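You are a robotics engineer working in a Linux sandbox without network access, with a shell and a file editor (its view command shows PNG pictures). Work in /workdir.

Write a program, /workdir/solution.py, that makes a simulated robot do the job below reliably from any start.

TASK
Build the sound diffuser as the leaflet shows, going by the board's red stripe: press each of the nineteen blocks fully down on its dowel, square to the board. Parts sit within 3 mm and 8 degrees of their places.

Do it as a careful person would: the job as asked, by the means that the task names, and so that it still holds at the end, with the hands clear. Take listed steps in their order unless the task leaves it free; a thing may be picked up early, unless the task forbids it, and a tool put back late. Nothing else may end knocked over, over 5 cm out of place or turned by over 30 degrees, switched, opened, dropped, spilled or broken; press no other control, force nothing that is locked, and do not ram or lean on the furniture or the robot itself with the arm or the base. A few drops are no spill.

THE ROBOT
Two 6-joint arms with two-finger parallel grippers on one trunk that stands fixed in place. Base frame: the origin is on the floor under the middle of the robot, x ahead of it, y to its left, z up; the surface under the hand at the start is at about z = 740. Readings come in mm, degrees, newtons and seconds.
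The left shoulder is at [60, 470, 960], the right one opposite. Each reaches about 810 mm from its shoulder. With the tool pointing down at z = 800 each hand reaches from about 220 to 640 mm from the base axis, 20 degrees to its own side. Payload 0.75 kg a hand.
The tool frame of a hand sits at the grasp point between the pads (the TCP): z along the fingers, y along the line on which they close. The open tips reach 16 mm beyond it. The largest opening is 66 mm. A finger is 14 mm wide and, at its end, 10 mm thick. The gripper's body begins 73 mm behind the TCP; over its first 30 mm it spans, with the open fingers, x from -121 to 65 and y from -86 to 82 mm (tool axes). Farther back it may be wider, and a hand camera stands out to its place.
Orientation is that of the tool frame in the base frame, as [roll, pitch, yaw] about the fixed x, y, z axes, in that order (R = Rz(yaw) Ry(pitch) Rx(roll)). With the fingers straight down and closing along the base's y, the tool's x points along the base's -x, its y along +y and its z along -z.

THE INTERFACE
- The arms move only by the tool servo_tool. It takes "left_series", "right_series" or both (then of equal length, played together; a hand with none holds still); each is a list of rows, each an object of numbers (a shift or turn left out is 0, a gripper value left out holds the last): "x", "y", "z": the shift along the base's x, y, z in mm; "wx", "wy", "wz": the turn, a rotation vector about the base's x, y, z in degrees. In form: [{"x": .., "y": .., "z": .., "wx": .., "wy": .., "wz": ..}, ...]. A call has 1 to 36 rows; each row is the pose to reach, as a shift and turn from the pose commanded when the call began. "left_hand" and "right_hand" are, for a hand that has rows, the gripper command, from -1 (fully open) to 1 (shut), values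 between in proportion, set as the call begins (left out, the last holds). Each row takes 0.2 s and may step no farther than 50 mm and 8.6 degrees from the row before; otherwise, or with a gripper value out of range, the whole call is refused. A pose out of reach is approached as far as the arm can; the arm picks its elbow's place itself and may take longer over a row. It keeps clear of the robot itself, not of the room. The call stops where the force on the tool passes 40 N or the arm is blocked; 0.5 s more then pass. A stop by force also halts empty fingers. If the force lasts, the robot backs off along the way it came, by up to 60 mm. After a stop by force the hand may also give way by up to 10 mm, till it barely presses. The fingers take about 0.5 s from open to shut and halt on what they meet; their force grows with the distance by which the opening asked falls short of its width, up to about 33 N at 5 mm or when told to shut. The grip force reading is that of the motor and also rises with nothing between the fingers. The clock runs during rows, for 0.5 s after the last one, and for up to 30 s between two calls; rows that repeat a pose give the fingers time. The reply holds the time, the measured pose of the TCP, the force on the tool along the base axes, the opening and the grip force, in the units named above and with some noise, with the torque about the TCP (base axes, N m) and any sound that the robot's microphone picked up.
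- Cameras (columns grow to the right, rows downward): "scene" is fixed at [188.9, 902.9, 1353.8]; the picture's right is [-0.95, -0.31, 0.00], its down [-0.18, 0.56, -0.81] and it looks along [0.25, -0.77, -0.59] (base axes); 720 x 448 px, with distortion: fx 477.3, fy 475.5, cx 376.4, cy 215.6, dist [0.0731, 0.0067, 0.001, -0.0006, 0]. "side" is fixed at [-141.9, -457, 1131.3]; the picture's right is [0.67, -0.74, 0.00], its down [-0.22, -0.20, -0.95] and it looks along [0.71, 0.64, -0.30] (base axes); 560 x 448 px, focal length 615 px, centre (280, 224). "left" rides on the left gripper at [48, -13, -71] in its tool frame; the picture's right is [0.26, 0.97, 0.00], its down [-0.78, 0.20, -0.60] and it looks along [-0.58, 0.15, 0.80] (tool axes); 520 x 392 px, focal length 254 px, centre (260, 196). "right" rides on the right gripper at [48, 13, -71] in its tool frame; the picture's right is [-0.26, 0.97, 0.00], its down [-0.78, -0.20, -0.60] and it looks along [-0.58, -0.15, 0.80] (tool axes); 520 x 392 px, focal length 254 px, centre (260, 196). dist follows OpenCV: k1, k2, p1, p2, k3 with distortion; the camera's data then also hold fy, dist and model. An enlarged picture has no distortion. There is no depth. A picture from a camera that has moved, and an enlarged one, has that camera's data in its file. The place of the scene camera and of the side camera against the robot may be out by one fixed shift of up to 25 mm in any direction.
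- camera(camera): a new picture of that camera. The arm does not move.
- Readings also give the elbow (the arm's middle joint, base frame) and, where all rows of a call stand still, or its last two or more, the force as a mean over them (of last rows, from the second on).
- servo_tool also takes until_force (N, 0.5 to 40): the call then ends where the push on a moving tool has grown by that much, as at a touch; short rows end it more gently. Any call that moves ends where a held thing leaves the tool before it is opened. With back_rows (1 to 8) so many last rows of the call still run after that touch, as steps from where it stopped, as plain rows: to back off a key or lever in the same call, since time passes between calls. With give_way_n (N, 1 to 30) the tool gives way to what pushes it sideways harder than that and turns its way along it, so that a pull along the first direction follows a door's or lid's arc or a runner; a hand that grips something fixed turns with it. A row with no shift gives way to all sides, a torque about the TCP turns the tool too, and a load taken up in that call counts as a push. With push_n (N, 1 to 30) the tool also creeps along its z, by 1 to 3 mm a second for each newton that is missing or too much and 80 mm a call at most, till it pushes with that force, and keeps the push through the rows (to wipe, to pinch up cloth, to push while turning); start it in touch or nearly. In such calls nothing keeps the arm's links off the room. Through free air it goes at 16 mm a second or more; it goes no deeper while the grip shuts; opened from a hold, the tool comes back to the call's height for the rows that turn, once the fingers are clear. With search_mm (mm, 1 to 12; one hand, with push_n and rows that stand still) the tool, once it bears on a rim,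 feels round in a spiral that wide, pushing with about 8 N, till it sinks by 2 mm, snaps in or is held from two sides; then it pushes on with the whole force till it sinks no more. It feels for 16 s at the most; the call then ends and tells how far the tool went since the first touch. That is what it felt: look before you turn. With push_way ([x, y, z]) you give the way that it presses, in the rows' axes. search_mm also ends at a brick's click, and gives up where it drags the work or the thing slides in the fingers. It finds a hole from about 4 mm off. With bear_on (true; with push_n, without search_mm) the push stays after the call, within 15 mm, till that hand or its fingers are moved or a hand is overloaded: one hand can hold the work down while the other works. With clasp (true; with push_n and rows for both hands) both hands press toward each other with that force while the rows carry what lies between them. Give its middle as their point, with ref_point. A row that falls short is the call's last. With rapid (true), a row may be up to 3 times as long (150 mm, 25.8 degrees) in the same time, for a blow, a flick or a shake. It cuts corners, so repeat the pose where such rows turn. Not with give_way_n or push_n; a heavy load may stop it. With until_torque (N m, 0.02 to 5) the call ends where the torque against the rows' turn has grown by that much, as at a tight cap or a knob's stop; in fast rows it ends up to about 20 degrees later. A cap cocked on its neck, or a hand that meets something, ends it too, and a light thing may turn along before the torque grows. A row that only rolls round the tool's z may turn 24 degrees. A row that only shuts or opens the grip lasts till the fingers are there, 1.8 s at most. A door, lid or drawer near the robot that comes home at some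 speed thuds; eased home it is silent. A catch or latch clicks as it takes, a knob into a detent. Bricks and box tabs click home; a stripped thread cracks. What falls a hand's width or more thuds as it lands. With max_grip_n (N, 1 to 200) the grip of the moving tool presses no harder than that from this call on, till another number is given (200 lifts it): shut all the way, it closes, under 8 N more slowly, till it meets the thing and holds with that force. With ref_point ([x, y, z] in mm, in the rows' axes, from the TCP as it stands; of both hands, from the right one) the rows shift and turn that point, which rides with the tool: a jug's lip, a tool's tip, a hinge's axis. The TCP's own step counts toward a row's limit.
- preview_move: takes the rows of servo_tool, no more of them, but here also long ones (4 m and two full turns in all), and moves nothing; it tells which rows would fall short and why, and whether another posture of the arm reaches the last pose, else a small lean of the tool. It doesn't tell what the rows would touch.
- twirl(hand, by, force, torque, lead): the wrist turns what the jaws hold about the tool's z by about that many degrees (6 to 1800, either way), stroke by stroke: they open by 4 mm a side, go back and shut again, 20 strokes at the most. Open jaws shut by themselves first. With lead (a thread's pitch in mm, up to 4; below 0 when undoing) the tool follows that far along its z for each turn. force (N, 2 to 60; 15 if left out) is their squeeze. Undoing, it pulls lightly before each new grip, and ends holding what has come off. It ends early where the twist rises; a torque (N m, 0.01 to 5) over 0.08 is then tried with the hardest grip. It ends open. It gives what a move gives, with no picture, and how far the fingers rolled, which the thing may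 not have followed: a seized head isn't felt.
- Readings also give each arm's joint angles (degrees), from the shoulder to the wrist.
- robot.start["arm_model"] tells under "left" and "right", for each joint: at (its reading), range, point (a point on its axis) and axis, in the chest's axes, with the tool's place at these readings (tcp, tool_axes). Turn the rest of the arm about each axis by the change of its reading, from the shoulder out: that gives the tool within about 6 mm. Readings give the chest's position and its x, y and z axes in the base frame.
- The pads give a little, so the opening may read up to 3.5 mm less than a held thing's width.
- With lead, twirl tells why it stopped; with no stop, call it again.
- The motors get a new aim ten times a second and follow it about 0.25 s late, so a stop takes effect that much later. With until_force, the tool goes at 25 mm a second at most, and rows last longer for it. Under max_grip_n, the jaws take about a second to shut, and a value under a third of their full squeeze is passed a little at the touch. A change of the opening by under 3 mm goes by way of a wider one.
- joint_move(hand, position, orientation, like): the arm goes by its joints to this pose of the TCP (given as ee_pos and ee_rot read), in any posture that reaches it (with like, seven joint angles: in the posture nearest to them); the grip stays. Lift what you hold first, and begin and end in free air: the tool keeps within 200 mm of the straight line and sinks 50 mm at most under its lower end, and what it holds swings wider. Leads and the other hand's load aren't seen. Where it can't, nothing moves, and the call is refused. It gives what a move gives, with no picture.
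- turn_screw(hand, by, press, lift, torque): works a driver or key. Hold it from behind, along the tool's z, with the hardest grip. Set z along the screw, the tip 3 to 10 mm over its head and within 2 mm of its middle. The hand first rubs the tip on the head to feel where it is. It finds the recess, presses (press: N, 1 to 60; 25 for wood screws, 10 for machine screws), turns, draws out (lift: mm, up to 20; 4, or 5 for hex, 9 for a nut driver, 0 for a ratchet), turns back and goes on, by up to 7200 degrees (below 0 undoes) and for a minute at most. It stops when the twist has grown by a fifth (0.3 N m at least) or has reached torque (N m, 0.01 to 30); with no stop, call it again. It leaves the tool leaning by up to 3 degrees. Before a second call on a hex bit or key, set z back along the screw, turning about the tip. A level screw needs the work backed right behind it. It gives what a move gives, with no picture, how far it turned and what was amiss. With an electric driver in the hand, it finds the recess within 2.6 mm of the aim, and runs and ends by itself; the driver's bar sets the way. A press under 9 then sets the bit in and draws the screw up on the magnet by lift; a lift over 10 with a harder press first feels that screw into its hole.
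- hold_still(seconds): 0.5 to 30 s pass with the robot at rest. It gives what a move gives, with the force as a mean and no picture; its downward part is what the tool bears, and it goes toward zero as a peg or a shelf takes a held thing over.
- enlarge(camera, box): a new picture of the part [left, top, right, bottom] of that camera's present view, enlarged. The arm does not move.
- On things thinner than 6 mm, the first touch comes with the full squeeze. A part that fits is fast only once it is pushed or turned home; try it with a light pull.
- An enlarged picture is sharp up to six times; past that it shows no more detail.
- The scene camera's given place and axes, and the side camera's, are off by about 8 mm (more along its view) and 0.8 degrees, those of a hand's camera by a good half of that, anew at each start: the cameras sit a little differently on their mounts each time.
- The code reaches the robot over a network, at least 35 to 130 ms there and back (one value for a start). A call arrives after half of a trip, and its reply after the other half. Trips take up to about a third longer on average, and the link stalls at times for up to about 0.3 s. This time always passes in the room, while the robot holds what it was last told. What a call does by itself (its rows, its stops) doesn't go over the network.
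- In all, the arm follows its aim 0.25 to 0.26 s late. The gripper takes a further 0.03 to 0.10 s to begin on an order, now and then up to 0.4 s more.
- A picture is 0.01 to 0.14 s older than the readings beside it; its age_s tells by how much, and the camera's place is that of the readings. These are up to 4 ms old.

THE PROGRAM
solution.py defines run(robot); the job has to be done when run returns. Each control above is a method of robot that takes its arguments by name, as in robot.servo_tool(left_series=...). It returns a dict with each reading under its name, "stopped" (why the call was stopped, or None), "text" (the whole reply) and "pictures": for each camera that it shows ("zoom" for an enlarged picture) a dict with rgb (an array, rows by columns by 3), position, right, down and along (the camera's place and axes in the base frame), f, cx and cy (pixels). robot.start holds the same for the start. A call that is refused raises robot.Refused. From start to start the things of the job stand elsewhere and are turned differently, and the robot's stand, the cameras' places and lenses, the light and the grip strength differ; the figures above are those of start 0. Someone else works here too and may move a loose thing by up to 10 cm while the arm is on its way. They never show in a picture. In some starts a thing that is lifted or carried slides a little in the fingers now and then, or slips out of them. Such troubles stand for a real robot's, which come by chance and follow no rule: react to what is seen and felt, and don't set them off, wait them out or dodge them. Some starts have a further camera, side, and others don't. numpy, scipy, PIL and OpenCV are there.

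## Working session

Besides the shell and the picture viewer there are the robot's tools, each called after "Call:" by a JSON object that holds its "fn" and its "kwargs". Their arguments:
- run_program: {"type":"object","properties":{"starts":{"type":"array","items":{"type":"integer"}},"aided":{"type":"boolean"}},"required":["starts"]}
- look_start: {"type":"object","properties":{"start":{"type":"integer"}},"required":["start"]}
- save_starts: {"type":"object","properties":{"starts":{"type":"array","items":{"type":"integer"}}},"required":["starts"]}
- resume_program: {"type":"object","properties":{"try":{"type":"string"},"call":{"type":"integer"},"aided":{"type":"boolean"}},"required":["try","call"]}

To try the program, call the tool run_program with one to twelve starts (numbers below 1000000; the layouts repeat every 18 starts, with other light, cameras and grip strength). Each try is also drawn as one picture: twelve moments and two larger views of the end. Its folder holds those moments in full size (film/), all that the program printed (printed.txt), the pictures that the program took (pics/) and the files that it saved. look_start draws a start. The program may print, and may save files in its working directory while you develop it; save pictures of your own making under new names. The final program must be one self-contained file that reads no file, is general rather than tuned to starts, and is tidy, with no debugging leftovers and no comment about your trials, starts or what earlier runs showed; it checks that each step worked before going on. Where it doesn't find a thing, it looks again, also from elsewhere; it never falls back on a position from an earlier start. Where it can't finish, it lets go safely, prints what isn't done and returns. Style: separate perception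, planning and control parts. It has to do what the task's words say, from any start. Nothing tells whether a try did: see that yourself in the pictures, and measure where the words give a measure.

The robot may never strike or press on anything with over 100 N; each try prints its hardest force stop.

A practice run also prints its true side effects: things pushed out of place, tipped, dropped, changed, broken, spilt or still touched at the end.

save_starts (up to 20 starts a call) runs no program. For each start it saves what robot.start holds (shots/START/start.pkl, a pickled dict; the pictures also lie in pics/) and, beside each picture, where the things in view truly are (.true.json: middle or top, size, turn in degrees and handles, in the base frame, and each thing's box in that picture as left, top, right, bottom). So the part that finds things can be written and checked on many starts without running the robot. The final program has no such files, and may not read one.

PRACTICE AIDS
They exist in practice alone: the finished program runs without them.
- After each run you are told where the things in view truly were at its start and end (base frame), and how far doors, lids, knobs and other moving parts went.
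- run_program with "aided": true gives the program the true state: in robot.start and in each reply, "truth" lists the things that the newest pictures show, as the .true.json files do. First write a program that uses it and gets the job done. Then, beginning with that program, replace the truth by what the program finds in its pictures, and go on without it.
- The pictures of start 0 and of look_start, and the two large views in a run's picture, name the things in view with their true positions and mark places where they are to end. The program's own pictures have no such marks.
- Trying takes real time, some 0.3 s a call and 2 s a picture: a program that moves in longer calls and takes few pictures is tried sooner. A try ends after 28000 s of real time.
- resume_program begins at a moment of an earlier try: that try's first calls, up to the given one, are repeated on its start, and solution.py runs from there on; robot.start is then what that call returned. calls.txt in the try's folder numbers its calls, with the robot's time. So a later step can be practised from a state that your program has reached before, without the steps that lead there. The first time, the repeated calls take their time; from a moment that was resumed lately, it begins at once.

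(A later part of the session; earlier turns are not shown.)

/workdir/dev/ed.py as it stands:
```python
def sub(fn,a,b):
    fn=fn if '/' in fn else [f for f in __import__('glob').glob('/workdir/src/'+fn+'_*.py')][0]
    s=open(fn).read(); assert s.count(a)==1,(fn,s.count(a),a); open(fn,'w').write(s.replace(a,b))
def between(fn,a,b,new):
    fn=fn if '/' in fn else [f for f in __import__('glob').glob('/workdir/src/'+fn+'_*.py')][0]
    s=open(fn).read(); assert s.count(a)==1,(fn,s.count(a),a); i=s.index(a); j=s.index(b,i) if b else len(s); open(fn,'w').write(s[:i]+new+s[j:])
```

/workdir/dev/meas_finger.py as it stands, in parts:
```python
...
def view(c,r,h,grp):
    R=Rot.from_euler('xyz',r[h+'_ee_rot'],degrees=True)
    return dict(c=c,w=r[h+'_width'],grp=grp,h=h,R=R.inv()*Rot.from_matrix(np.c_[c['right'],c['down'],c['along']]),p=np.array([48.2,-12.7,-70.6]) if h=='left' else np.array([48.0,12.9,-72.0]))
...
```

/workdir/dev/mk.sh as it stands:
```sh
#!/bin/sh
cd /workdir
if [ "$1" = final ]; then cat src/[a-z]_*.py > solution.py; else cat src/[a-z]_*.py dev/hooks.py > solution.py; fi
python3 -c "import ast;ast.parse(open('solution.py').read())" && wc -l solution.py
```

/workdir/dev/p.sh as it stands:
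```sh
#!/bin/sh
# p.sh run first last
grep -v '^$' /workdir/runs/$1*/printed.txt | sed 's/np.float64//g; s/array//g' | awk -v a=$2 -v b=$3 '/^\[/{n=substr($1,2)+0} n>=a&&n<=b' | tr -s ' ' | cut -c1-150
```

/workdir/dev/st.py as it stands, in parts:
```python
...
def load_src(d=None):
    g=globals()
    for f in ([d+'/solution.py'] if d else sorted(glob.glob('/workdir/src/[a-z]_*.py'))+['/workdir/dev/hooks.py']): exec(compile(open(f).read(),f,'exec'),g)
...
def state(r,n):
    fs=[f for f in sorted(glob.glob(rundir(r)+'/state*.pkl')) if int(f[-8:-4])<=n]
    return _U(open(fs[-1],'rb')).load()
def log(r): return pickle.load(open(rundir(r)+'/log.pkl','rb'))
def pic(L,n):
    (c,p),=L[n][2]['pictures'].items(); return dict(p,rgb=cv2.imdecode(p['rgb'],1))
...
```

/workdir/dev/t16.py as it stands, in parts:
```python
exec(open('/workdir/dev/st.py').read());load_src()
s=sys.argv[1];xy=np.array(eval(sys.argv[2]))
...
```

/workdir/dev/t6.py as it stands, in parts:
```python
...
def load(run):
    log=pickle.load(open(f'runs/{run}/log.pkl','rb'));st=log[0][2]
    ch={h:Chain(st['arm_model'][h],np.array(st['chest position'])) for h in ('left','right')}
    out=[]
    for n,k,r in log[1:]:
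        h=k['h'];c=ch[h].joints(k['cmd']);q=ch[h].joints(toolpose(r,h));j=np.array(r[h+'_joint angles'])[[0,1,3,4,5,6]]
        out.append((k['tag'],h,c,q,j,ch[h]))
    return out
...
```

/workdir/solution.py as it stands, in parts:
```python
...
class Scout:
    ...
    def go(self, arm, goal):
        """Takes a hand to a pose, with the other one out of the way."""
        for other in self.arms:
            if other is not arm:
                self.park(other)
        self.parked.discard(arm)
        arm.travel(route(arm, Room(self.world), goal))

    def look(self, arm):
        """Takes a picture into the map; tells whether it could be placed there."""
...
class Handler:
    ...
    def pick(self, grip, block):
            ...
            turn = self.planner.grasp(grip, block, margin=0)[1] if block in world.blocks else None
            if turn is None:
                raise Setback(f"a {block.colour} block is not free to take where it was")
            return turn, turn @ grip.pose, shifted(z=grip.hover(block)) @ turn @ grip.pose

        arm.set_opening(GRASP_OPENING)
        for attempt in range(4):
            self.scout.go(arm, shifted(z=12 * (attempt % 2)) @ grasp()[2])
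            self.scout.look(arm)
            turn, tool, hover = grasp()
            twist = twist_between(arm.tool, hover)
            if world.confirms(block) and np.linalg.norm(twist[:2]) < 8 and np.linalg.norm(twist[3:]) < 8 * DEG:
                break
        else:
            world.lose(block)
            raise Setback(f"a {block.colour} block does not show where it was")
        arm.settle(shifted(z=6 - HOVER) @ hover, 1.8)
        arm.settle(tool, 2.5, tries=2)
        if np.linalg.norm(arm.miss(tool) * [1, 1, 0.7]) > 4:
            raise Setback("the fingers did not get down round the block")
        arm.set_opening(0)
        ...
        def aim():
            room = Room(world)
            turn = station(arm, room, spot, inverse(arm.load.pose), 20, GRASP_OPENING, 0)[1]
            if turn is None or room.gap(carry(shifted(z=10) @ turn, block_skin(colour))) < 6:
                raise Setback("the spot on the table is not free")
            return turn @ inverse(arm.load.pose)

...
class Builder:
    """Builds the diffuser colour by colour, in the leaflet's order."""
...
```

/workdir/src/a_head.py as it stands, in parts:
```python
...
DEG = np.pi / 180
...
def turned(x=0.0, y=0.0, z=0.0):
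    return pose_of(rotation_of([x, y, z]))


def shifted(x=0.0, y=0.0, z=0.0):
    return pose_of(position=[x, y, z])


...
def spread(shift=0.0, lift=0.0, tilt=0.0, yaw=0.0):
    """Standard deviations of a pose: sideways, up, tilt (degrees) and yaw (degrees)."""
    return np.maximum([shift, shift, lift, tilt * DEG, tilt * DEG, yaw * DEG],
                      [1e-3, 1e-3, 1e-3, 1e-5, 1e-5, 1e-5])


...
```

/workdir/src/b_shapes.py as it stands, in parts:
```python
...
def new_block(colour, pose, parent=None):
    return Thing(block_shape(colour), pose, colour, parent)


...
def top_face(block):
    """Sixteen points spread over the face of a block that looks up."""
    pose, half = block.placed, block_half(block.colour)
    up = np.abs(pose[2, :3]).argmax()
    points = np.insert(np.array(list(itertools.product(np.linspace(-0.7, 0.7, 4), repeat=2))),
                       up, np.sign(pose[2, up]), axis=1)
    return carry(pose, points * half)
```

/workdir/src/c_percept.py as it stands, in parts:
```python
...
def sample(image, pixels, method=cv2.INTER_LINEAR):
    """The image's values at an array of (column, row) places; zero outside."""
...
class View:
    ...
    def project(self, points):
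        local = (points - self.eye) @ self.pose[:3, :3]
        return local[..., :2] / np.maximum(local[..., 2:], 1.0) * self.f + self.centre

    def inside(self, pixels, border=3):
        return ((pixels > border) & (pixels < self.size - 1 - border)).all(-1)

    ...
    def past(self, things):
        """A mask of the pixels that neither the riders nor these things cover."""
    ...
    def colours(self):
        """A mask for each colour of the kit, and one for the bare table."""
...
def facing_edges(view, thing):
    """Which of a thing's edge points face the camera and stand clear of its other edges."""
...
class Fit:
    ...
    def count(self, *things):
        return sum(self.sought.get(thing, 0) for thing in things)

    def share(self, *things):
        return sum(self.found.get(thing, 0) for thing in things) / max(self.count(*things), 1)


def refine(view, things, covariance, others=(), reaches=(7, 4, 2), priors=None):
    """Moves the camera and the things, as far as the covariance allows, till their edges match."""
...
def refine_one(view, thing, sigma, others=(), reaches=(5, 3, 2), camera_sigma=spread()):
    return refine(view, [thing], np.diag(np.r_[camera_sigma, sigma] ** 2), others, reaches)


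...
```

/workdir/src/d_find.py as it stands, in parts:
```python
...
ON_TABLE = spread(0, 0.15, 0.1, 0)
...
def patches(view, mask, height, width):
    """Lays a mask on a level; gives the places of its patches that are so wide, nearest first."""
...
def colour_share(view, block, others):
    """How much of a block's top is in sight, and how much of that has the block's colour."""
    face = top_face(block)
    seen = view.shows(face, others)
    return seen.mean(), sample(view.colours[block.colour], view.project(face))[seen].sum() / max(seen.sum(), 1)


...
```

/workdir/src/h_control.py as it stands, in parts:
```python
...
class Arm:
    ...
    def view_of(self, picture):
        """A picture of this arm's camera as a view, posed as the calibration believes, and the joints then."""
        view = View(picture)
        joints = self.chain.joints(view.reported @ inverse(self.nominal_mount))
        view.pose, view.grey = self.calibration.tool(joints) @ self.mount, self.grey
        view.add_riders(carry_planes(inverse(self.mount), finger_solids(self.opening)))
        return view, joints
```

```bash
cd /workdir && dev/p.sh 013_start15 1 80 | cut -c1-130 | awk 'NR%2==1'; dev/p.sh 013_start15 565 640 | cut -c1-130
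```

```text
[17 39s] mount [-3.43 1.61 -2.94 0.63 -0.82 0.01] 0.97
[17 39s] look l 1 [-0.75 -1.09 -0.15 -0.03 -0.08 -0.18] 405 0.98 [3, 1, 3, 3] 1.8s
[17 39s] look l 1 [ 0.95 -0.86 0.06 -0.09 0.07 -0.02] 1250 0.88 [2, 0, 0, 1] 2.1s
[17 39s] look l 1 [ 0.46 0.89 0.04 -0.27 0.16 -0.08] 281 0.95 [2, 0, 0, 1] 0.5s
[26 78s] mount [ 1.74 -0.07 -1.41 -0.98 -0.44 0.12] 1.0
[26 78s] look r 1 [ 0.6 -0.09 -1.27 0. -0.31 -0.24] 767 0.88 [2, 0, 0, 1] 4.5s
[26 78s] look r 1 [-0.08 -0.6 0.26 0. 0.07 -0.18] 887 0.89 [1, 0, 0, 1] 2.4s
[32 120s] look r 1 [-0.48 -0.21 -0.75 -0.01 0.11 -0.03] 1087 0.91 [1, 0, 0, 1] 0.9s
[37 140s] look l 1 [ 1.01 0.53 0.79 -0.02 -0.04 0.04] 1475 0.85 [1, 0, 0, 0] 1.0s
[44 172s] look r 1 [-0.58 0.35 -0.13 -0.25 -0.04 0.01] 97 0.88 [1, 0, 0, 0] 0.6s
[51 201s] look l 1 [ 0.71 0.12 0.4 0.19 -0.12 -0.1 ] 12 0.92 [1, 0, 0, 0] 0.9s
[61 245s] look l 1 [ 0.62 0.35 0.06 -0.17 0.08 -0.02] 1373 0.87 [1, 0, 0, 0] 1.0s
[68 278s] look r 1 [-1.62 -0.19 0.03 -0. 0.02 0.03] 281 0.82 [1, 0, 0, 0] 0.8s
[74 303s] look l 1 [-0.77 0.23 -0.76 0.06 0.06 0.01] 65 1.00 [1, 0, 0, 0] 0.4s
[80 327s] look r 1 [-0.01 -0. -0.15 0.06 -0.13 0.02] 120 0.89 [1, 0, 0, 0] 0.7s
[565 1497s] look l 1 [ 0.07 0.02 -0.55 -0.05 0.06 -0.05] 703 0.89 [0, 0, 0, 0] 1.1s
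[565 1497s] SEATED (2, 1) [0.34 0.13 0.57] ['snap']
[565 1497s] MOVE black ((6.5), ([577., 227., 790.]), 'left', 12, 36, (0, 2), None) 1.4s
[568 1508s] look l 1 [ 0.4 0.44 0.68 -0.07 -0.08 0.03] 119 1.00 [0, 0, 0, 0] 0.6s
[569 1510s] glide z861.8 [-0.03 1.51 1.85 -0.02 0.07 0.28] [ 2.7 -0.8 3.6] snap
[570 1513s] glide z811.8 [-1.15 -0.06 1.69 0.04 -0.21 -0.16] [ 2.2 -1.4 3.7] snap
[574 1523s] load [-0.22 -0.03 -0.55 0.62 0.26 -0.12] 0.91
[574 1523s] look l 1 [-0.41 -0.37 -0.3 -0.02 0.1 -0.02] 355 0.91 [0, 0, 0, 1] 1.1s
[576 1528s] glide z910.2 [-0.46 -0.03 1.05 0.11 0.21 -0.35] [ 1.4 -1.7 3.2] snap
[577 1528s] load [-0.07 0.04 0.05 -0.06 0.05 -0.06] 0.90
[577 1528s] look l 1 [-0.1 -0.02 0.31 -0.02 -0. 0.01] 309 0.92 [0, 0, 0, 1] 0.9s
[578 1530s] glide z909.2 [-0.63 0.79 -2.31 0.33 0.34 0.08] [ 8.7 -6.8 -3.4] snap
[579 1531s] glide z909.2 [ 0.42 0.02 1.43 -0.09 -0.22 -0.28] [ 13. -11.3 -1.2] snap
[580 1533s] glide z899.2 [-0.43 0.77 -1.22 0.21 0.06 -0.09] [-2.2 2.2 -0.6] snap
[581 1534s] glide z884.2 [-1.02 -0.1 1.04 0.1 -0.04 -0. ] [0.2 1. 2.9] snap
[582 1535s] glide z884.2 [-0.56 0.9 -0.25 0. 0.17 -0.16] [-5.4 5.2 -0.6] snap
[583 1536s] glide z884.2 [-0.54 0.63 -0.94 0.2 0.07 -0.13] [-11.8 11. -1.6] snap
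[584 1537s] glide z884.2 [ 0.37 -0. 0.53 0. -0.03 -0.1 ] [ 0.7 -0.1 -1.7] snap
[585 1539s] glide z874.2 [ 0.45 -0.54 1.8 -0.22 -0.31 -0.07] [ 3.3 -1.5 2.9] snap
[586 1541s] glide z859.2 [ 0.19 -0.21 1.01 -0.13 -0.2 -0.13] [ 2.4 -2.8 3.2] snap
[587 1542s] glide z849.2 [ 0.87 -0.52 1.79 -0.24 -0.28 -0.23] [ 1.9 -0.8 2.9] snap
[588 1544s] glide z847.2 [ 0.81 -0.53 0.52 -0.14 -0.2 0.13] [ 15.4 -12.5 -2.6] snap
[589 1544s] glide z847.2 [-1.73 2.25 -2.58 0.37 0.38 -0.01] [-3.8 3.1 -5.1] snap
[590 1546s] glide z847.2 [-0.09 -0.2 0.65 0.07 -0.01 -0.01] [-11.5 10.4 -1.2] snap
[591 1547s] glide z837.2 [ 0.79 -0.8 5.89 -0.35 -0.28 0.04] [ 2.3 -0.5 9. ] snap
[592 1548s] glide z847.2 [ 0.69 -0.22 1.53 -0.13 0.09 0.07] [ 8.3 -5.5 -4.5] snap
[593 1549s] glide z847.2 [ 0.03 -0.9 0.44 0.07 -0.11 0.01] [11.7 -9.1 -3.6] snap
[594 1551s] glide z837.2 [ 1.2 -1.42 6.77 -0.45 -0.38 0.17] [ 3.1 -1. 11.8] snap
[595 1552s] glide z847.2 [-0.71 0.35 -0.45 -0.03 0.1 -0.04] [-12.3 9.9 -0.7] snap
[596 1553s] glide z847.2 [ 0.4 0.45 0.26 0.07 -0.01 -0.01] [-4.8 4.2 1.5] snap
[597 1555s] glide z837.2 [ 2.09 -0.86 6.58 -0.45 -0.48 0.19] [ 6.1 -3.8 13.3] snap
[598 1556s] glide z847.2 [-0.07 -0.26 -0.26 0.06 -0.3 0.05] [11.4 -8.2 -5. ] snap
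[599 1558s] glide z837.2 [ 1.71 -0.54 5.4 -0.25 -0.48 0.08] [ 2.1 -0.7 10.1] snap
[600 1558s] glide z847.2 [-1.03 -0.07 -1.06 0.17 0.08 0.07] [-10.1 8.8 -1.7] snap
[601 1560s] glide z847.2 [ 0.18 -0.81 1.1 -0.03 -0.11 0.02] [-5.8 5.1 -3.1] snap
[602 1561s] glide z847.2 [ 0.77 0.1 -0.09 -0.04 -0.2 -0.06] [ 9.7 -8. 0. ] snap
[603 1562s] glide z847.2 [ 0.47 0.32 -0.77 0.07 -0.11 -0.09] [ 6. -5.9 -3.2] snap
[604 1563s] glide z837.2 [ 1.66 -0.7 6.56 -0.45 -0.38 -0.03] [ 4.6 -2.1 12.7] snap
[605 1564s] glide z847.2 [ 1.41 0.58 0.16 -0.14 0.1 0.06] [ 15.5 -11.7 -4.2] snap
[606 1565s] glide z847.2 [-0.02 -0.51 0.56 0.06 -0.29 -0.15] [ 14.8 -11.6 -2.8] snap
[607 1567s] glide z837.2 [ 0.15 -1.8 5.4 -0.35 -0.38 0.06] [-4.1 3.9 6.9] snap
[608 1571s] glide z917.2 [ 0.57 1.06 -0.08 -0.04 -0.14 0.14] [-0.3 0.2 -5.5] snap
[610 1573s] load [ 0.25 -0.21 -0.16 0.34 0.25 0.05] 0.91
[610 1573s] look l 1 [ 0.14 -0.02 0.01 0.01 -0. 0.01] 360 0.89 [0, 0, 0, 1] 1.4s
[612 1578s] glide z910.1 [-0.85 1.59 -1.64 0.29 0.08 -0.13] [-4.9 3.6 0.3] snap
[613 1579s] glide z910.1 [-1.87 0.69 -2.16 0.2 0.37 -0. ] [-4.9 4. -0.3] snap
[614 1580s] glide z910.1 [-0.76 -0.04 -0.9 -0.01 0.18 0.05] [-0.7 1. 0.4] snap
[615 1580s] load [-0.06 0.06 0.06 -0.08 0.03 -0.03] 0.87
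[615 1580s] look l 1 [-0.02 -0.15 0.04 -0.01 -0.01 0.03] 295 0.91 [0, 0, 0, 1] 0.6s
[616 1582s] glide z909.1 [ 0.05 0.65 1.45 0.21 -0.1 -0.04] [10.1 -8.6 -2.7] snap
[617 1583s] glide z909.1 [-0.77 -0.46 0.81 -0.09 0.11 -0.1 ] [ 2.3 -1.1 4.5] snap
[618 1584s] glide z909.1 [ 0.35 -0.75 -1.1 -0.1 -0.28 -0.11] [ 3. -2.1 1.8] snap
[619 1585s] glide z909.1 [ 0.11 1.27 -1.15 0.11 0.1 0.1 ] [ 2.5 -1.7 -2.1] snap
[620 1587s] glide z899.1 [-0.3 0.33 0.12 -0.1 -0.09 0.31] [ 2.6 -1.2 2.9] snap
[621 1588s] glide z884.1 [ 0.4 0.19 0.3 -0.12 -0.18 0.2 ] [ 2.3 -1.9 2.4] snap
[622 1590s] glide z874.1 [ 0.28 -0.01 0.2 -0.13 -0.17 0.07] [ 2.4 -1.6 2.6] snap
[623 1591s] glide z859.1 [ 0.42 -0. 0.79 -0.14 -0.16 0.03] [ 2.6 -2. 2.7] snap
[624 1593s] glide z849.1 [-0.21 0.12 -0.79 -0.05 -0.05 -0.13] [ 2.2 -1.6 2.7] snap
[625 1594s] glide z847.1 [ 0.73 -0.1 -0.48 -0.05 -0.06 0.17] [ 15. -12.2 -2.6] snap
[626 1596s] glide z837.1 [ 0.71 -0.4 5.78 -0.36 -0.14 0.17] [-5.7 5.6 9. ] snap
[627 1597s] glide z847.1 [-1.2 0.92 -2.05 0.06 0.32 0.27] [ 0.8 0.1 -7. ] snap
[628 1598s] glide z847.1 [-0.75 0.51 -0.46 0.06 0.15 -0.38] [ 1.2 -1.7 -2.3] snap
[629 1599s] glide z847.1 [-0.06 0.1 0.32 -0.05 0.05 -0.16] [-6.4 4.6 -2.4] snap
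[630 1601s] glide z837.1 [ 0.73 -0.79 5.88 -0.26 -0.25 0.2 ] [ 4.5 -2. 12.3] snap
[631 1602s] glide z847.1 [ 0.83 1.68 -0.12 0.26 0.14 0.03] [-12.4 9.6 -0.9] snap
[632 1603s] glide z847.1 [ 0.24 -0.03 -1.37 0.05 -0.05 -0.03] [ 9.6 -8.6 -4.6] snap
[633 1605s] glide z837.1 [ 1.02 -1.27 6.84 -0.56 -0.33 0.13] [ 3.4 -2.5 12.9] snap
[634 1606s] glide z847.1 [-0.17 0.05 0.53 0.06 0.13 0.22] [ 12.5 -10.1 -3.2] snap
[635 1607s] glide z837.1 [ 0.92 0.2 1.31 -0.16 -0.24 0.18] [0.5 0.5 2.4] snap
[636 1609s] glide z829.1 5.0 [-0.1 -0.26 2.11 -0.07 -0.15 0.25] [-2.2 2.5 10.1] snap
[638 1614s] glide z898.4 [-0.23 0.83 0.5 0.06 -0.14 -0.09] [ 0.6 -0.1 -6.1] snap
[639 1614s] look l 1 [-0.14 0.13 -0.18 0.01 0.05 -0.04] 558 0.93 [0, 0, 0, 0] 1.2s
[639 1614s] SEATED (0, 2) [1.16 1.31 0.15] ['snap']
[639 1614s] MOVE black ((7.7), ([514., 421., 790.]), 'left', 0, 24, (1, -1), None) 1.2s
```

```bash
cd /workdir && cat dev/l.py; ls runs/013_start15/look00[0-8]* | xargs -n1 basename | tr '\n' ' '; python3 dev/l.py 013_start15 26-26 44-44 68-68 80-80
```

```text
import sys,glob,cv2,numpy as np
d=glob.glob('/workdir/runs/'+sys.argv[1]+'*')[0] if not sys.argv[1].startswith('/') else sys.argv[1];fs=[]
for a in sys.argv[2:]:
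    lo,hi=(a.split('-')*2)[:2];fs+=[f for f in sorted(glob.glob(d+'/look*.jpg')) if int(lo)<=int(f.split('look')[-1][:4])<=int(hi)]
ims=[cv2.imread(f) for f in fs];nc=min(3,len(ims));ims+=[ims[0]*0]*(-len(ims)%nc)
cv2.imwrite('/workdir/v/t.png',np.vstack([np.hstack(ims[i:i+nc]) for i in range(0,len(ims),nc)]))
look0017_001.jpg look0017_002.jpg look0017_003.jpg look0017_004.jpg look0017_005.jpg look0017_006.jpg look0017_007.jpg look0026_008.jpg look0026_009.jpg look0026_010.jpg look0026_011.jpg look0029_012.jpg look0032_013.jpg look0035_014.jpg look0037_015.jpg look0041_016.jpg look0044_017.jpg look0048_018.jpg look0051_019.jpg look0056_020.jpg look0061_021.jpg look0064_022.jpg look0068_023.jpg look0072_024.jpg look0074_025.jpg look0077_026.jpg look0080_027.jpg look0085_028.jpg 
```

View /workdir/v/t.png

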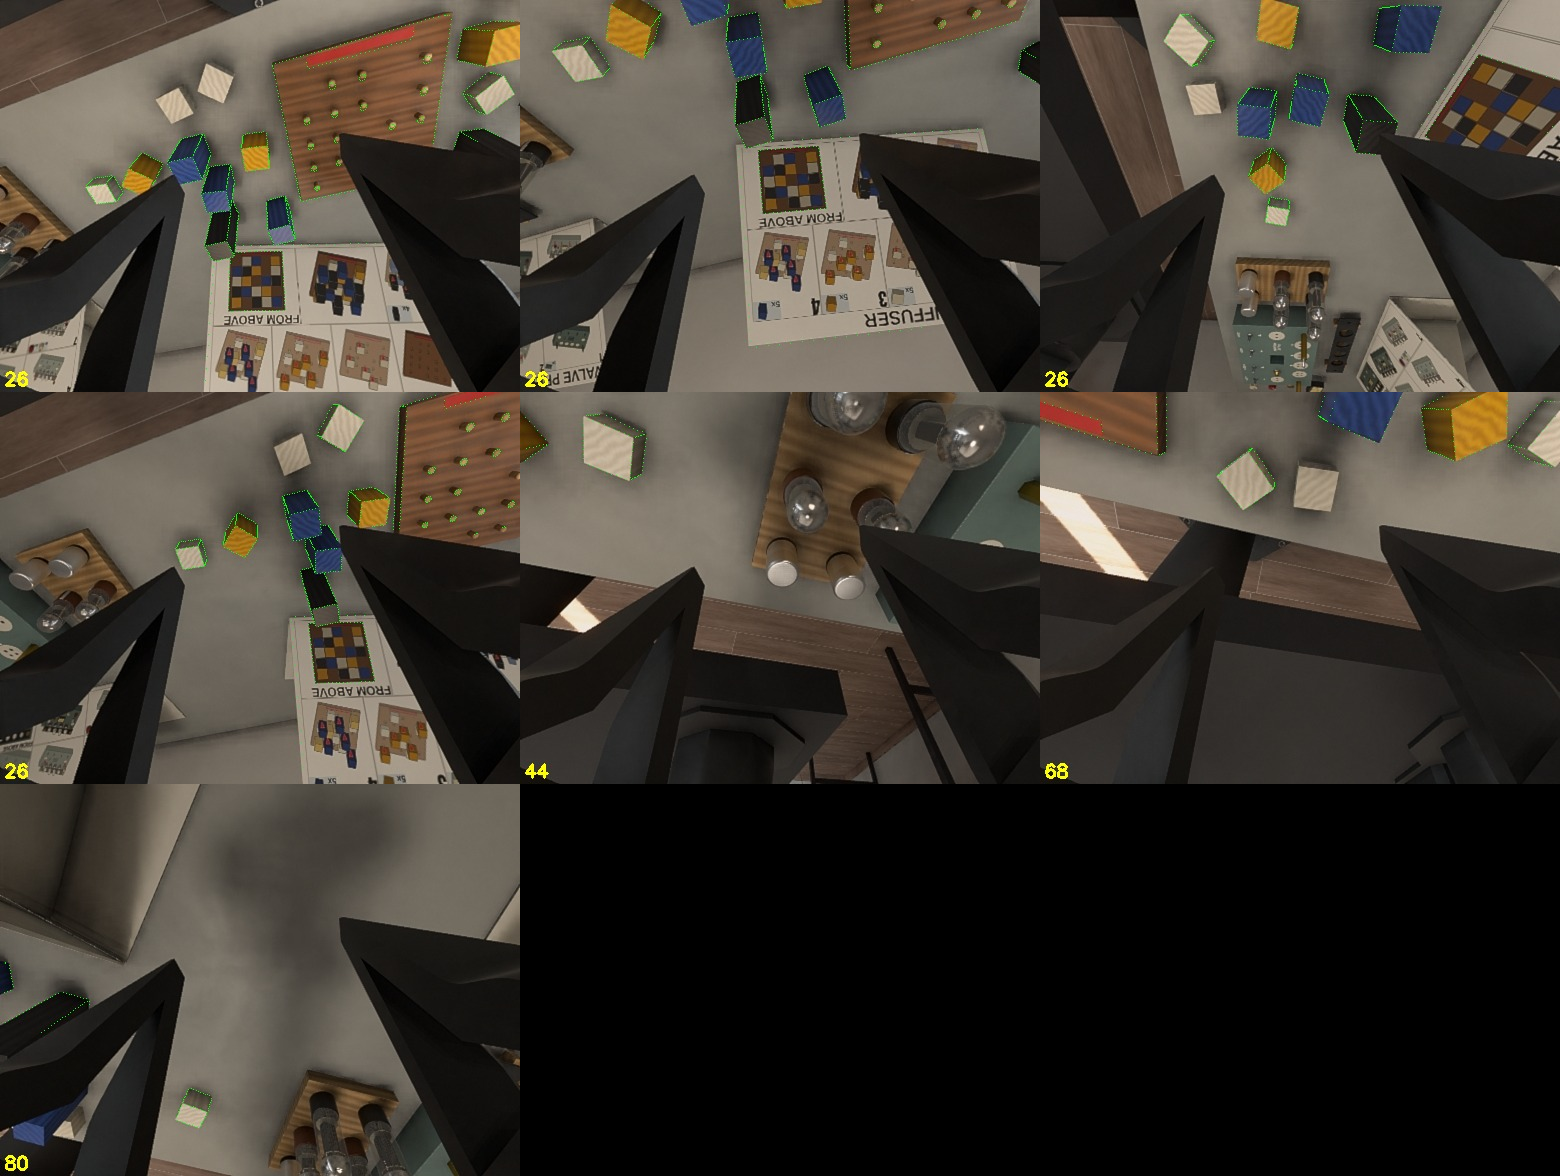

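```bash
cd /workdir && cat > dev/t17.py <<'E'
exec(open('/workdir/dev/st.py').read());load_src()
r='013_start15';sc=state(r,80);W=sc.world;L=log(r);arm=sc.arms[1]
ims=[]
for n in [k for k in range(18,70) if L[k][0]=='camera' and L[k][1]['camera']=='right']:
    arm.opening=66;view,j=arm.view_of(pic(L,n))
    things=[t for t in W.things if view.inside(view.project(t.corners)).any()]
    refine(view,things,np.diag(np.concatenate([spread(1,1,.3,.3)]+[spread()]*len(things))**2))
    b=new_block('white',shifted(305,-149,752.5)@turned(z=7*DEG))
    if not view.inside(view.project(b.middle)): continue
    ps=patches(view,view.colours['white']*view.past(W.blocks),765,18)
    fit=refine_one(view,b,ON_TABLE+spread(4,yaw=6),W.things)
    tint=sample(view.smooth,view.project(top_face(b))).mean(0)/view.grey
    print(n,[(p.mean(0).round(),len(p)) for p in ps],fit.count(b),fit.share(b),facing_edges(view,b).sum(),colour_share(view,b,W.things),tint,tint[2]/tint[0])
    ims.append(np.hstack([view.rgb[...,::-1],np.dstack([view.colours['white']]*3)*255]))
cv2.imwrite('v/t.png',np.vstack(ims[:3]))
E
python3 dev/t17.py
```

```text
20 [(array([326., -74., 765.]), 1951), (array([281., 108., 765.]), 18), (array([309., 192., 765.]), 25), (array([318., 229., 765.]), 13), (array([ 582., -132.,  765.]), 49), (array([610., -29., 765.]), 2), (array([616., -15., 765.]), 7), (array([630.,  32., 765.]), 70), (array([ 394., -382.,  765.]), 273), (array([ 614., -158.,  765.]), 2), (array([638.,  72., 765.]), 3), (array([ 657., -111.,  765.]), 7), (array([671., -77., 765.]), 3), (array([676.,   0., 765.]), 4), (array([ 668., -200.,  765.]), 1), (array([ 710., -169.,  765.]), 10), (array([743., -81., 765.]), 25), (array([ 701., -249.,  765.]), 1011), (array([764.,   2., 765.]), 2), (array([771., -67., 765.]),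 19), (array([761.,  86., 765.]), 148), (array([ 756., -159.,  765.]), 22), (array([ 775., -109.,  765.]), 18)] 66 0.6595751460474399 66 (np.float64(1.0), np.float64(1.0)) [1.87 1.8  1.68] 0.89658713
24 [(array([440., -61., 765.]), 33), (array([346., -95., 765.]), 252), (array([ 400., -194.,  765.]), 19), (array([ 281., -162.,  765.]), 841), (array([ 411., -270.,  765.]), 81), (array([ 644., -108.,  765.]), 2), (array([ 680., -160.,  765.]), 11), (array([ 353., -358.,  765.]), 1828), (array([ 715., -148.,  765.]), 14), (array([ 338., -478.,  765.]), 5), (array([ 694., -477.,  765.]), 9)] 75 0.6467094718245668 75 (np.float64(1.0), np.float64(1.0)) [1.8  1.73 1.62] 0.8992967
26 [(array([ 257., -173.,  765.]), 178), (array([ 305., -150.,  765.]), 77), (array([ 331., -109.,  765.]), 21), (array([280., -65., 765.]), 1), (array([308., -55., 765.]), 176), (array([ 392., -408.,  765.]), 30), (array([ 262., -458.,  765.]), 168), (array([ 594., -100.,  765.]), 17), (array([628., -78., 765.]), 3), (array([639., -78., 765.]), 4), (array([ 664., -178.,  765.]), 4), (array([ 682., -217.,  765.]), 1383), (array([686., -72., 765.]), 17), (array([ 710., -138.,  765.]), 7), (array([723., -64., 765.]), 36), (array([ 755., -116.,  765.]), 12), (array([763., -69., 765.]), 25)] 62 0.6562057673054494 63 (np.float64(1.0), np.float64(1.0)) [1.47 1.41 1.32] 0.8985002
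32 [(array([206.,  21., 765.]), 134), (array([ 308., -100.,  765.]), 1881), (array([262.,  41., 765.]), 2), (array([263.,  54., 765.]), 10), (array([256., 114., 765.]), 5), (array([204., 178., 765.]), 76)] 75 0.8840862842665983 75 (np.float64(1.0), np.float64(1.0)) [1.77 1.7  1.59] 0.8972637
41 [(array([274., -68., 765.]), 1752), (array([250., -18., 765.]), 1), (array([ 575., -155.,  765.]), 3)] 59 0.8771211656808301 59 (np.float64(1.0), np.float64(1.0)) [1.63 1.57 1.47] 0.89913356
56 [(array([623., -69., 765.]), 48), (array([446., -51., 765.]), 93), (array([ 661., -168.,  765.]), 7), (array([ 398., -107.,  765.]), 166), (array([ 690., -157.,  765.]), 18), (array([ 429., -255.,  765.]), 403), (array([ 380., -284.,  765.]), 4), (array([287.,  34., 765.]), 241), (array([ 309., -246.,  765.]), 1136), (array([ 377., -373.,  765.]), 1085)] 33 0.8379708711826586 75 (np.float64(0.8125), np.float64(0.8653846153846154)) [1.54 1.51 1.51] 0.9837436
68 [(array([ 342., -102.,  765.]), 21), (array([ 301., -159.,  765.]), 2012), (array([ 400., -280.,  765.]), 1)] 66 0.8714802099412243 66 (np.float64(1.0), np.float64(1.0)) [1.55 1.48 1.38] 0.89488626[ WARN:0@2.337] global loadsave.cpp:1063 imwrite_ Unsupported depth image for selected encoder is fallbacked to CV_8U.
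```

View /workdir/v/t.png

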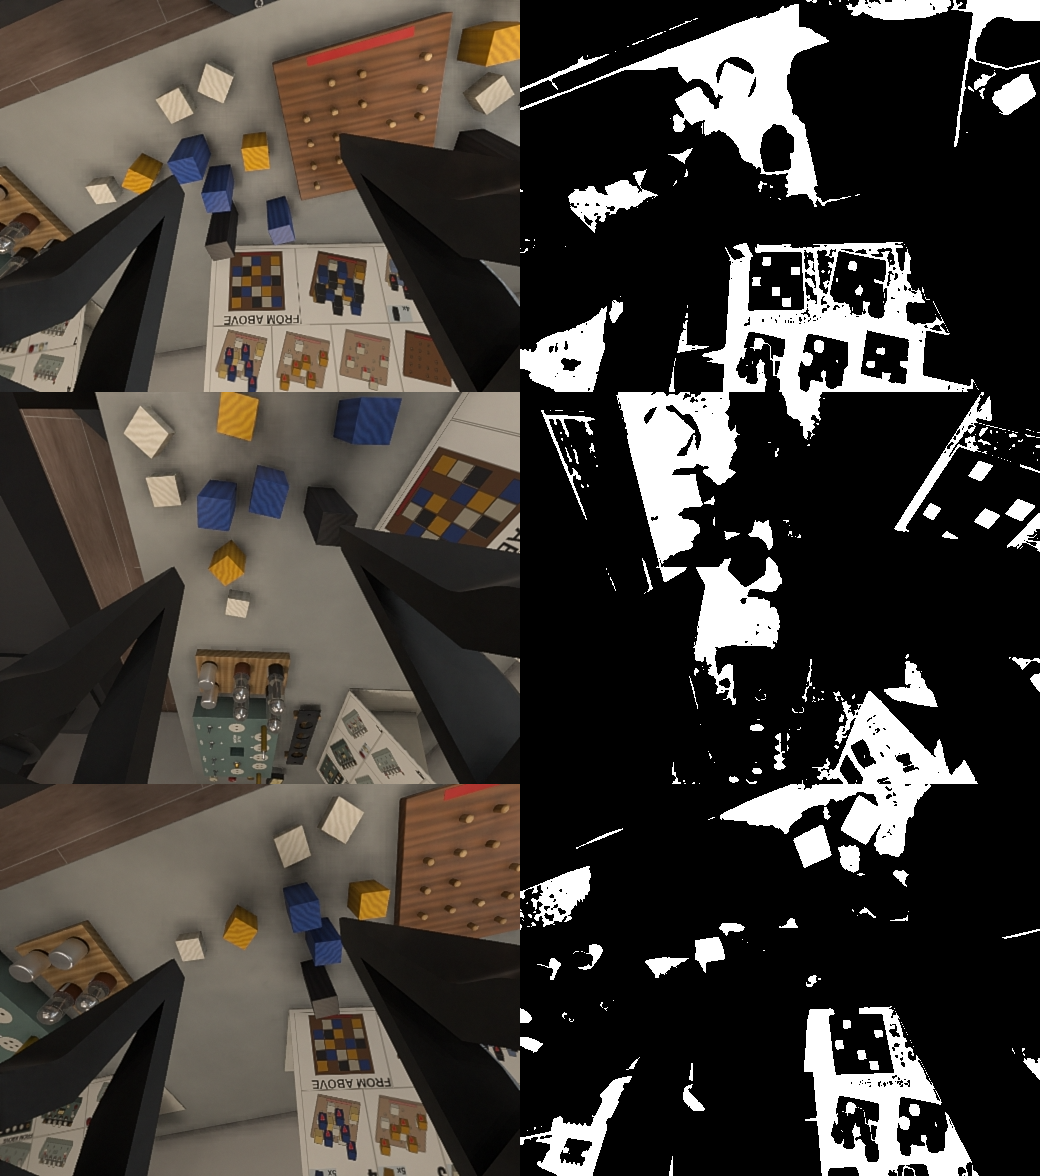

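```bash
cd /workdir && cat > dev/moved.py <<'E'
import sys,glob,pickle,numpy as np
for d in sorted(sum([glob.glob('/workdir/runs/'+a+'*') for a in sys.argv[1:]],[])):
    L=pickle.load(open(d+'/log.pkl','rb'));seen=[];out=[];hands=[]
    for n,(f,k,r) in enumerate(L):
        for s in ('left','right'):
            if s+'_width' in r and 29<r[s+'_width']<37: hands.append(np.array(r[s+'_ee_pos']))
        for t in r.get('truth',[]) or []:
            p=np.array(t.get('middle',t.get('top')));nm=t['name']
            if not any(a==nm and np.linalg.norm(p-q)<8 for a,q in seen):
                if n>27 and not(hands and np.linalg.norm(np.array(hands)-p,axis=1).min()<45): out.append((n,nm[:8],p.round().tolist()))
                seen.append((nm,p))
    print(d[-11:],out)
E
python3 dev/moved.py 009 010 013 | cut -c1-400
```

```text
Traceback (most recent call last):
  File "/workdir/dev/moved.py", line 9, in <module>
    if not any(a==nm and np.linalg.norm(p-q)<8 for a,q in seen):
           ~~~^^^^^^^^^^^^^^^^^^^^^^^^^^^^^^^^^^^^^^^^^^^^^^^^^
  File "/workdir/dev/moved.py", line 9, in <genexpr>
    if not any(a==nm and np.linalg.norm(p-q)<8 for a,q in seen):
                                        ~^~
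TypeError: unsupported operand type(s) for -: 'NoneType' and 'NoneType'
```

Call:
{"fn": "save_starts", "kwargs": {"starts": [100,101,102,103,104,105,106,107,108,109,110,111,112,113,114,115,116,117,118,119]}}

```text
shots/100: start.pkl, pics/000_scene.true.json, pics/000_right.true.json, pics/000_left.true.json, pics/000_side.true.json
shots/101: start.pkl, pics/000_scene.true.json, pics/000_right.true.json, pics/000_left.true.json, pics/000_side.true.json
shots/102: start.pkl, pics/000_scene.true.json, pics/000_right.true.json, pics/000_left.true.json, pics/000_side.true.json
shots/103: start.pkl, pics/000_scene.true.json, pics/000_right.true.json, pics/000_left.true.json, pics/000_side.true.json
shots/104: start.pkl, pics/000_scene.true.json, pics/000_right.true.json, pics/000_left.true.json, pics/000_side.true.json
shots/105: start.pkl, pics/000_scene.true.json, pics/000_right.true.json, pics/000_left.true.json, pics/000_side.true.json
shots/106: start.pkl, pics/000_scene.true.json, pics/000_right.true.json, pics/000_left.true.json, pics/000_side.true.json
shots/107: start.pkl, pics/000_scene.true.json, pics/000_right.true.json, pics/000_left.true.json, pics/000_side.true.json
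shots/108: start.pkl, pics/000_scene.true.json, pics/000_right.true.json, pics/000_left.true.json, pics/000_side.true.json
shots/109: start.pkl, pics/000_scene.true.json, pics/000_right.true.json, pics/000_left.true.json, pics/000_side.true.json
shots/110: start.pkl, pics/000_scene.true.json, pics/000_right.true.json, pics/000_left.true.json, pics/000_side.true.json
shots/111: start.pkl, pics/000_scene.true.json, pics/000_right.true.json, pics/000_left.true.json, pics/000_side.true.json
shots/112: start.pkl, pics/000_scene.true.json, pics/000_right.true.json, pics/000_left.true.json, pics/000_side.true.json
shots/113: start.pkl, pics/000_scene.true.json, pics/000_right.true.json, pics/000_left.true.json, pics/000_side.true.json
shots/114: start.pkl, pics/000_scene.true.json, pics/000_right.true.json, pics/000_left.true.json, pics/000_side.true.json
shots/115: start.pkl, pics/000_scene.true.json, pics/000_right.true.json, pics/000_left.true.json, pics/000_side.true.json
shots/116: start.pkl, pics/000_scene.true.json, pics/000_right.true.json, pics/000_left.true.json, pics/000_side.true.json
shots/117: start.pkl, pics/000_scene.true.json, pics/000_right.true.json, pics/000_left.true.json, pics/000_side.true.json
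shots/118: start.pkl, pics/000_scene.true.json, pics/000_right.true.json, pics/000_left.true.json, pics/000_side.true.json
shots/119: start.pkl, pics/000_scene.true.json, pics/000_right.true.json, pics/000_left.true.json, pics/000_side.true.json
```

```bash
cd /workdir && python3 - <<'E'
import pickle,glob,cv2,numpy as np
L=pickle.load(open('runs/013_start4/log.pkl','rb'));print(L[0][2]['truth'][:2], {t['name'] for f,k,r in L for t in r.get('truth',[])})
ims=[cv2.resize(cv2.imread(f'shots/{s}/pics/000_scene.png'),None,fx=.5,fy=.5,interpolation=cv2.INTER_AREA) for s in range(100,120)]
cv2.imwrite('v/t.png',np.vstack([np.hstack(ims[i:i+4]) for i in range(0,20,4)]))
E
```

```text
[{'name': 'diffuser board', 'centre': [456.0, 170.0, 755.0], 'size': [200.0, 208.0, 31.0], 'yaw': -90.0, 'tilt': 0, 'foot_top_z': [740.0, 771.0]}, {'name': 'short diffuser block', 'centre': [373.0, 323.0, 752.0], 'size': [34.0, 34.0, 25.0], 'yaw': -83.0, 'tilt': 0, 'foot_top_z': [740.0, 765.0]}] {'diffuser board', 'medium diffuser block', 'short diffuser block', 'long diffuser block'}
```

View /workdir/v/t.png

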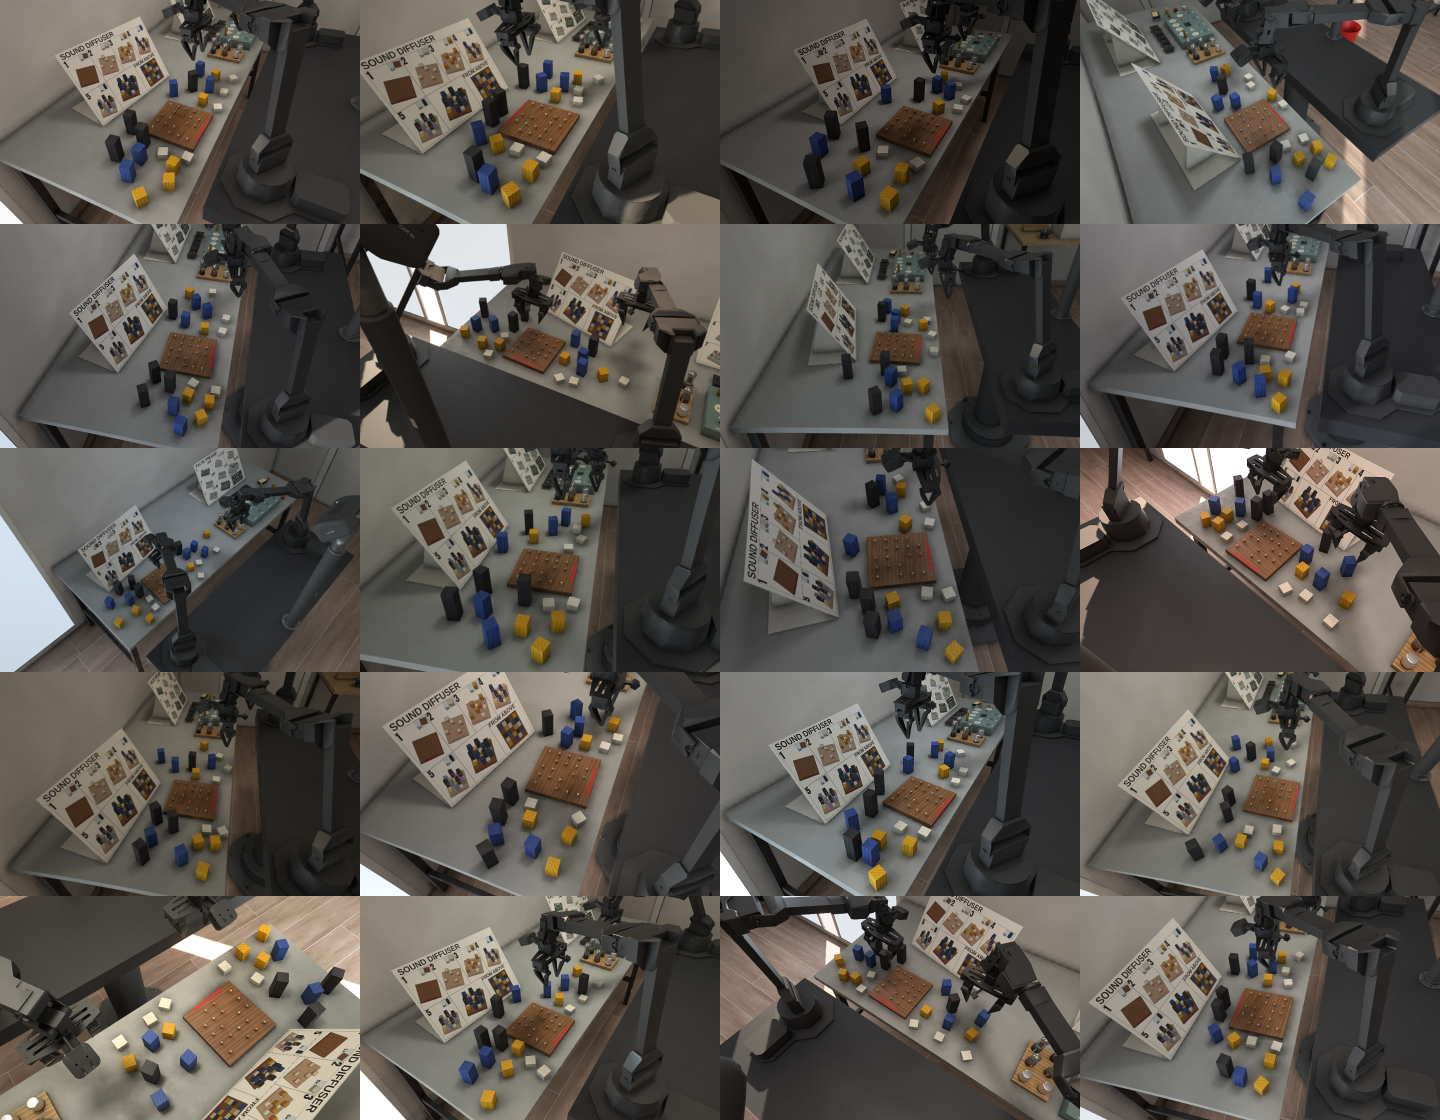

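```bash
cd /workdir && sed -i "s/t.get('middle',t.get('top'))/t['centre']/" dev/moved.py && python3 dev/moved.py 009 010 013 | cut -c1-400
```

```text
/009_start0 []
010_start11 [(130, 'medium d', [384.0, 443.0, 765.0]), (484, 'diffuser', [303.0, 275.0, 755.0]), (484, 'short di', [267.0, 338.0, 771.0]), (484, 'short di', [267.0, 257.0, 771.0]), (484, 'short di', [250.0, 209.0, 771.0]), (484, 'medium d', [203.0, 306.0, 783.0]), (484, 'long dif', [251.0, 289.0, 796.0]), (484, 'long dif', [266.0, 177.0, 796.0])]
010_start16 []
/010_start4 []
/010_start8 []
013_start11 [(45, 'medium d', [385.0, 102.0, 765.0])]
013_start15 []
013_start16 []
/013_start4 []
/013_start7 []
/013_start8 []
```

```bash
cd /workdir && python3 - <<'E'
exec(open('dev/ed.py').read())
sub('j','''        self.scout.look(arm)
        tool = aim()
        highest = 0 if arm.load_seen else arm.slide_room
''','''        self.scout.look(arm)
        tool = aim()
        highest = 0 if arm.load_seen else arm.slide_room
        self.scout.go(arm, shifted(z=highest + 20) @ tool)
''')
E
dev/mk.sh; cat >> solution.py <<'E'
Builder._advance=lambda self: True
E
```

```text
2341 solution.py
```

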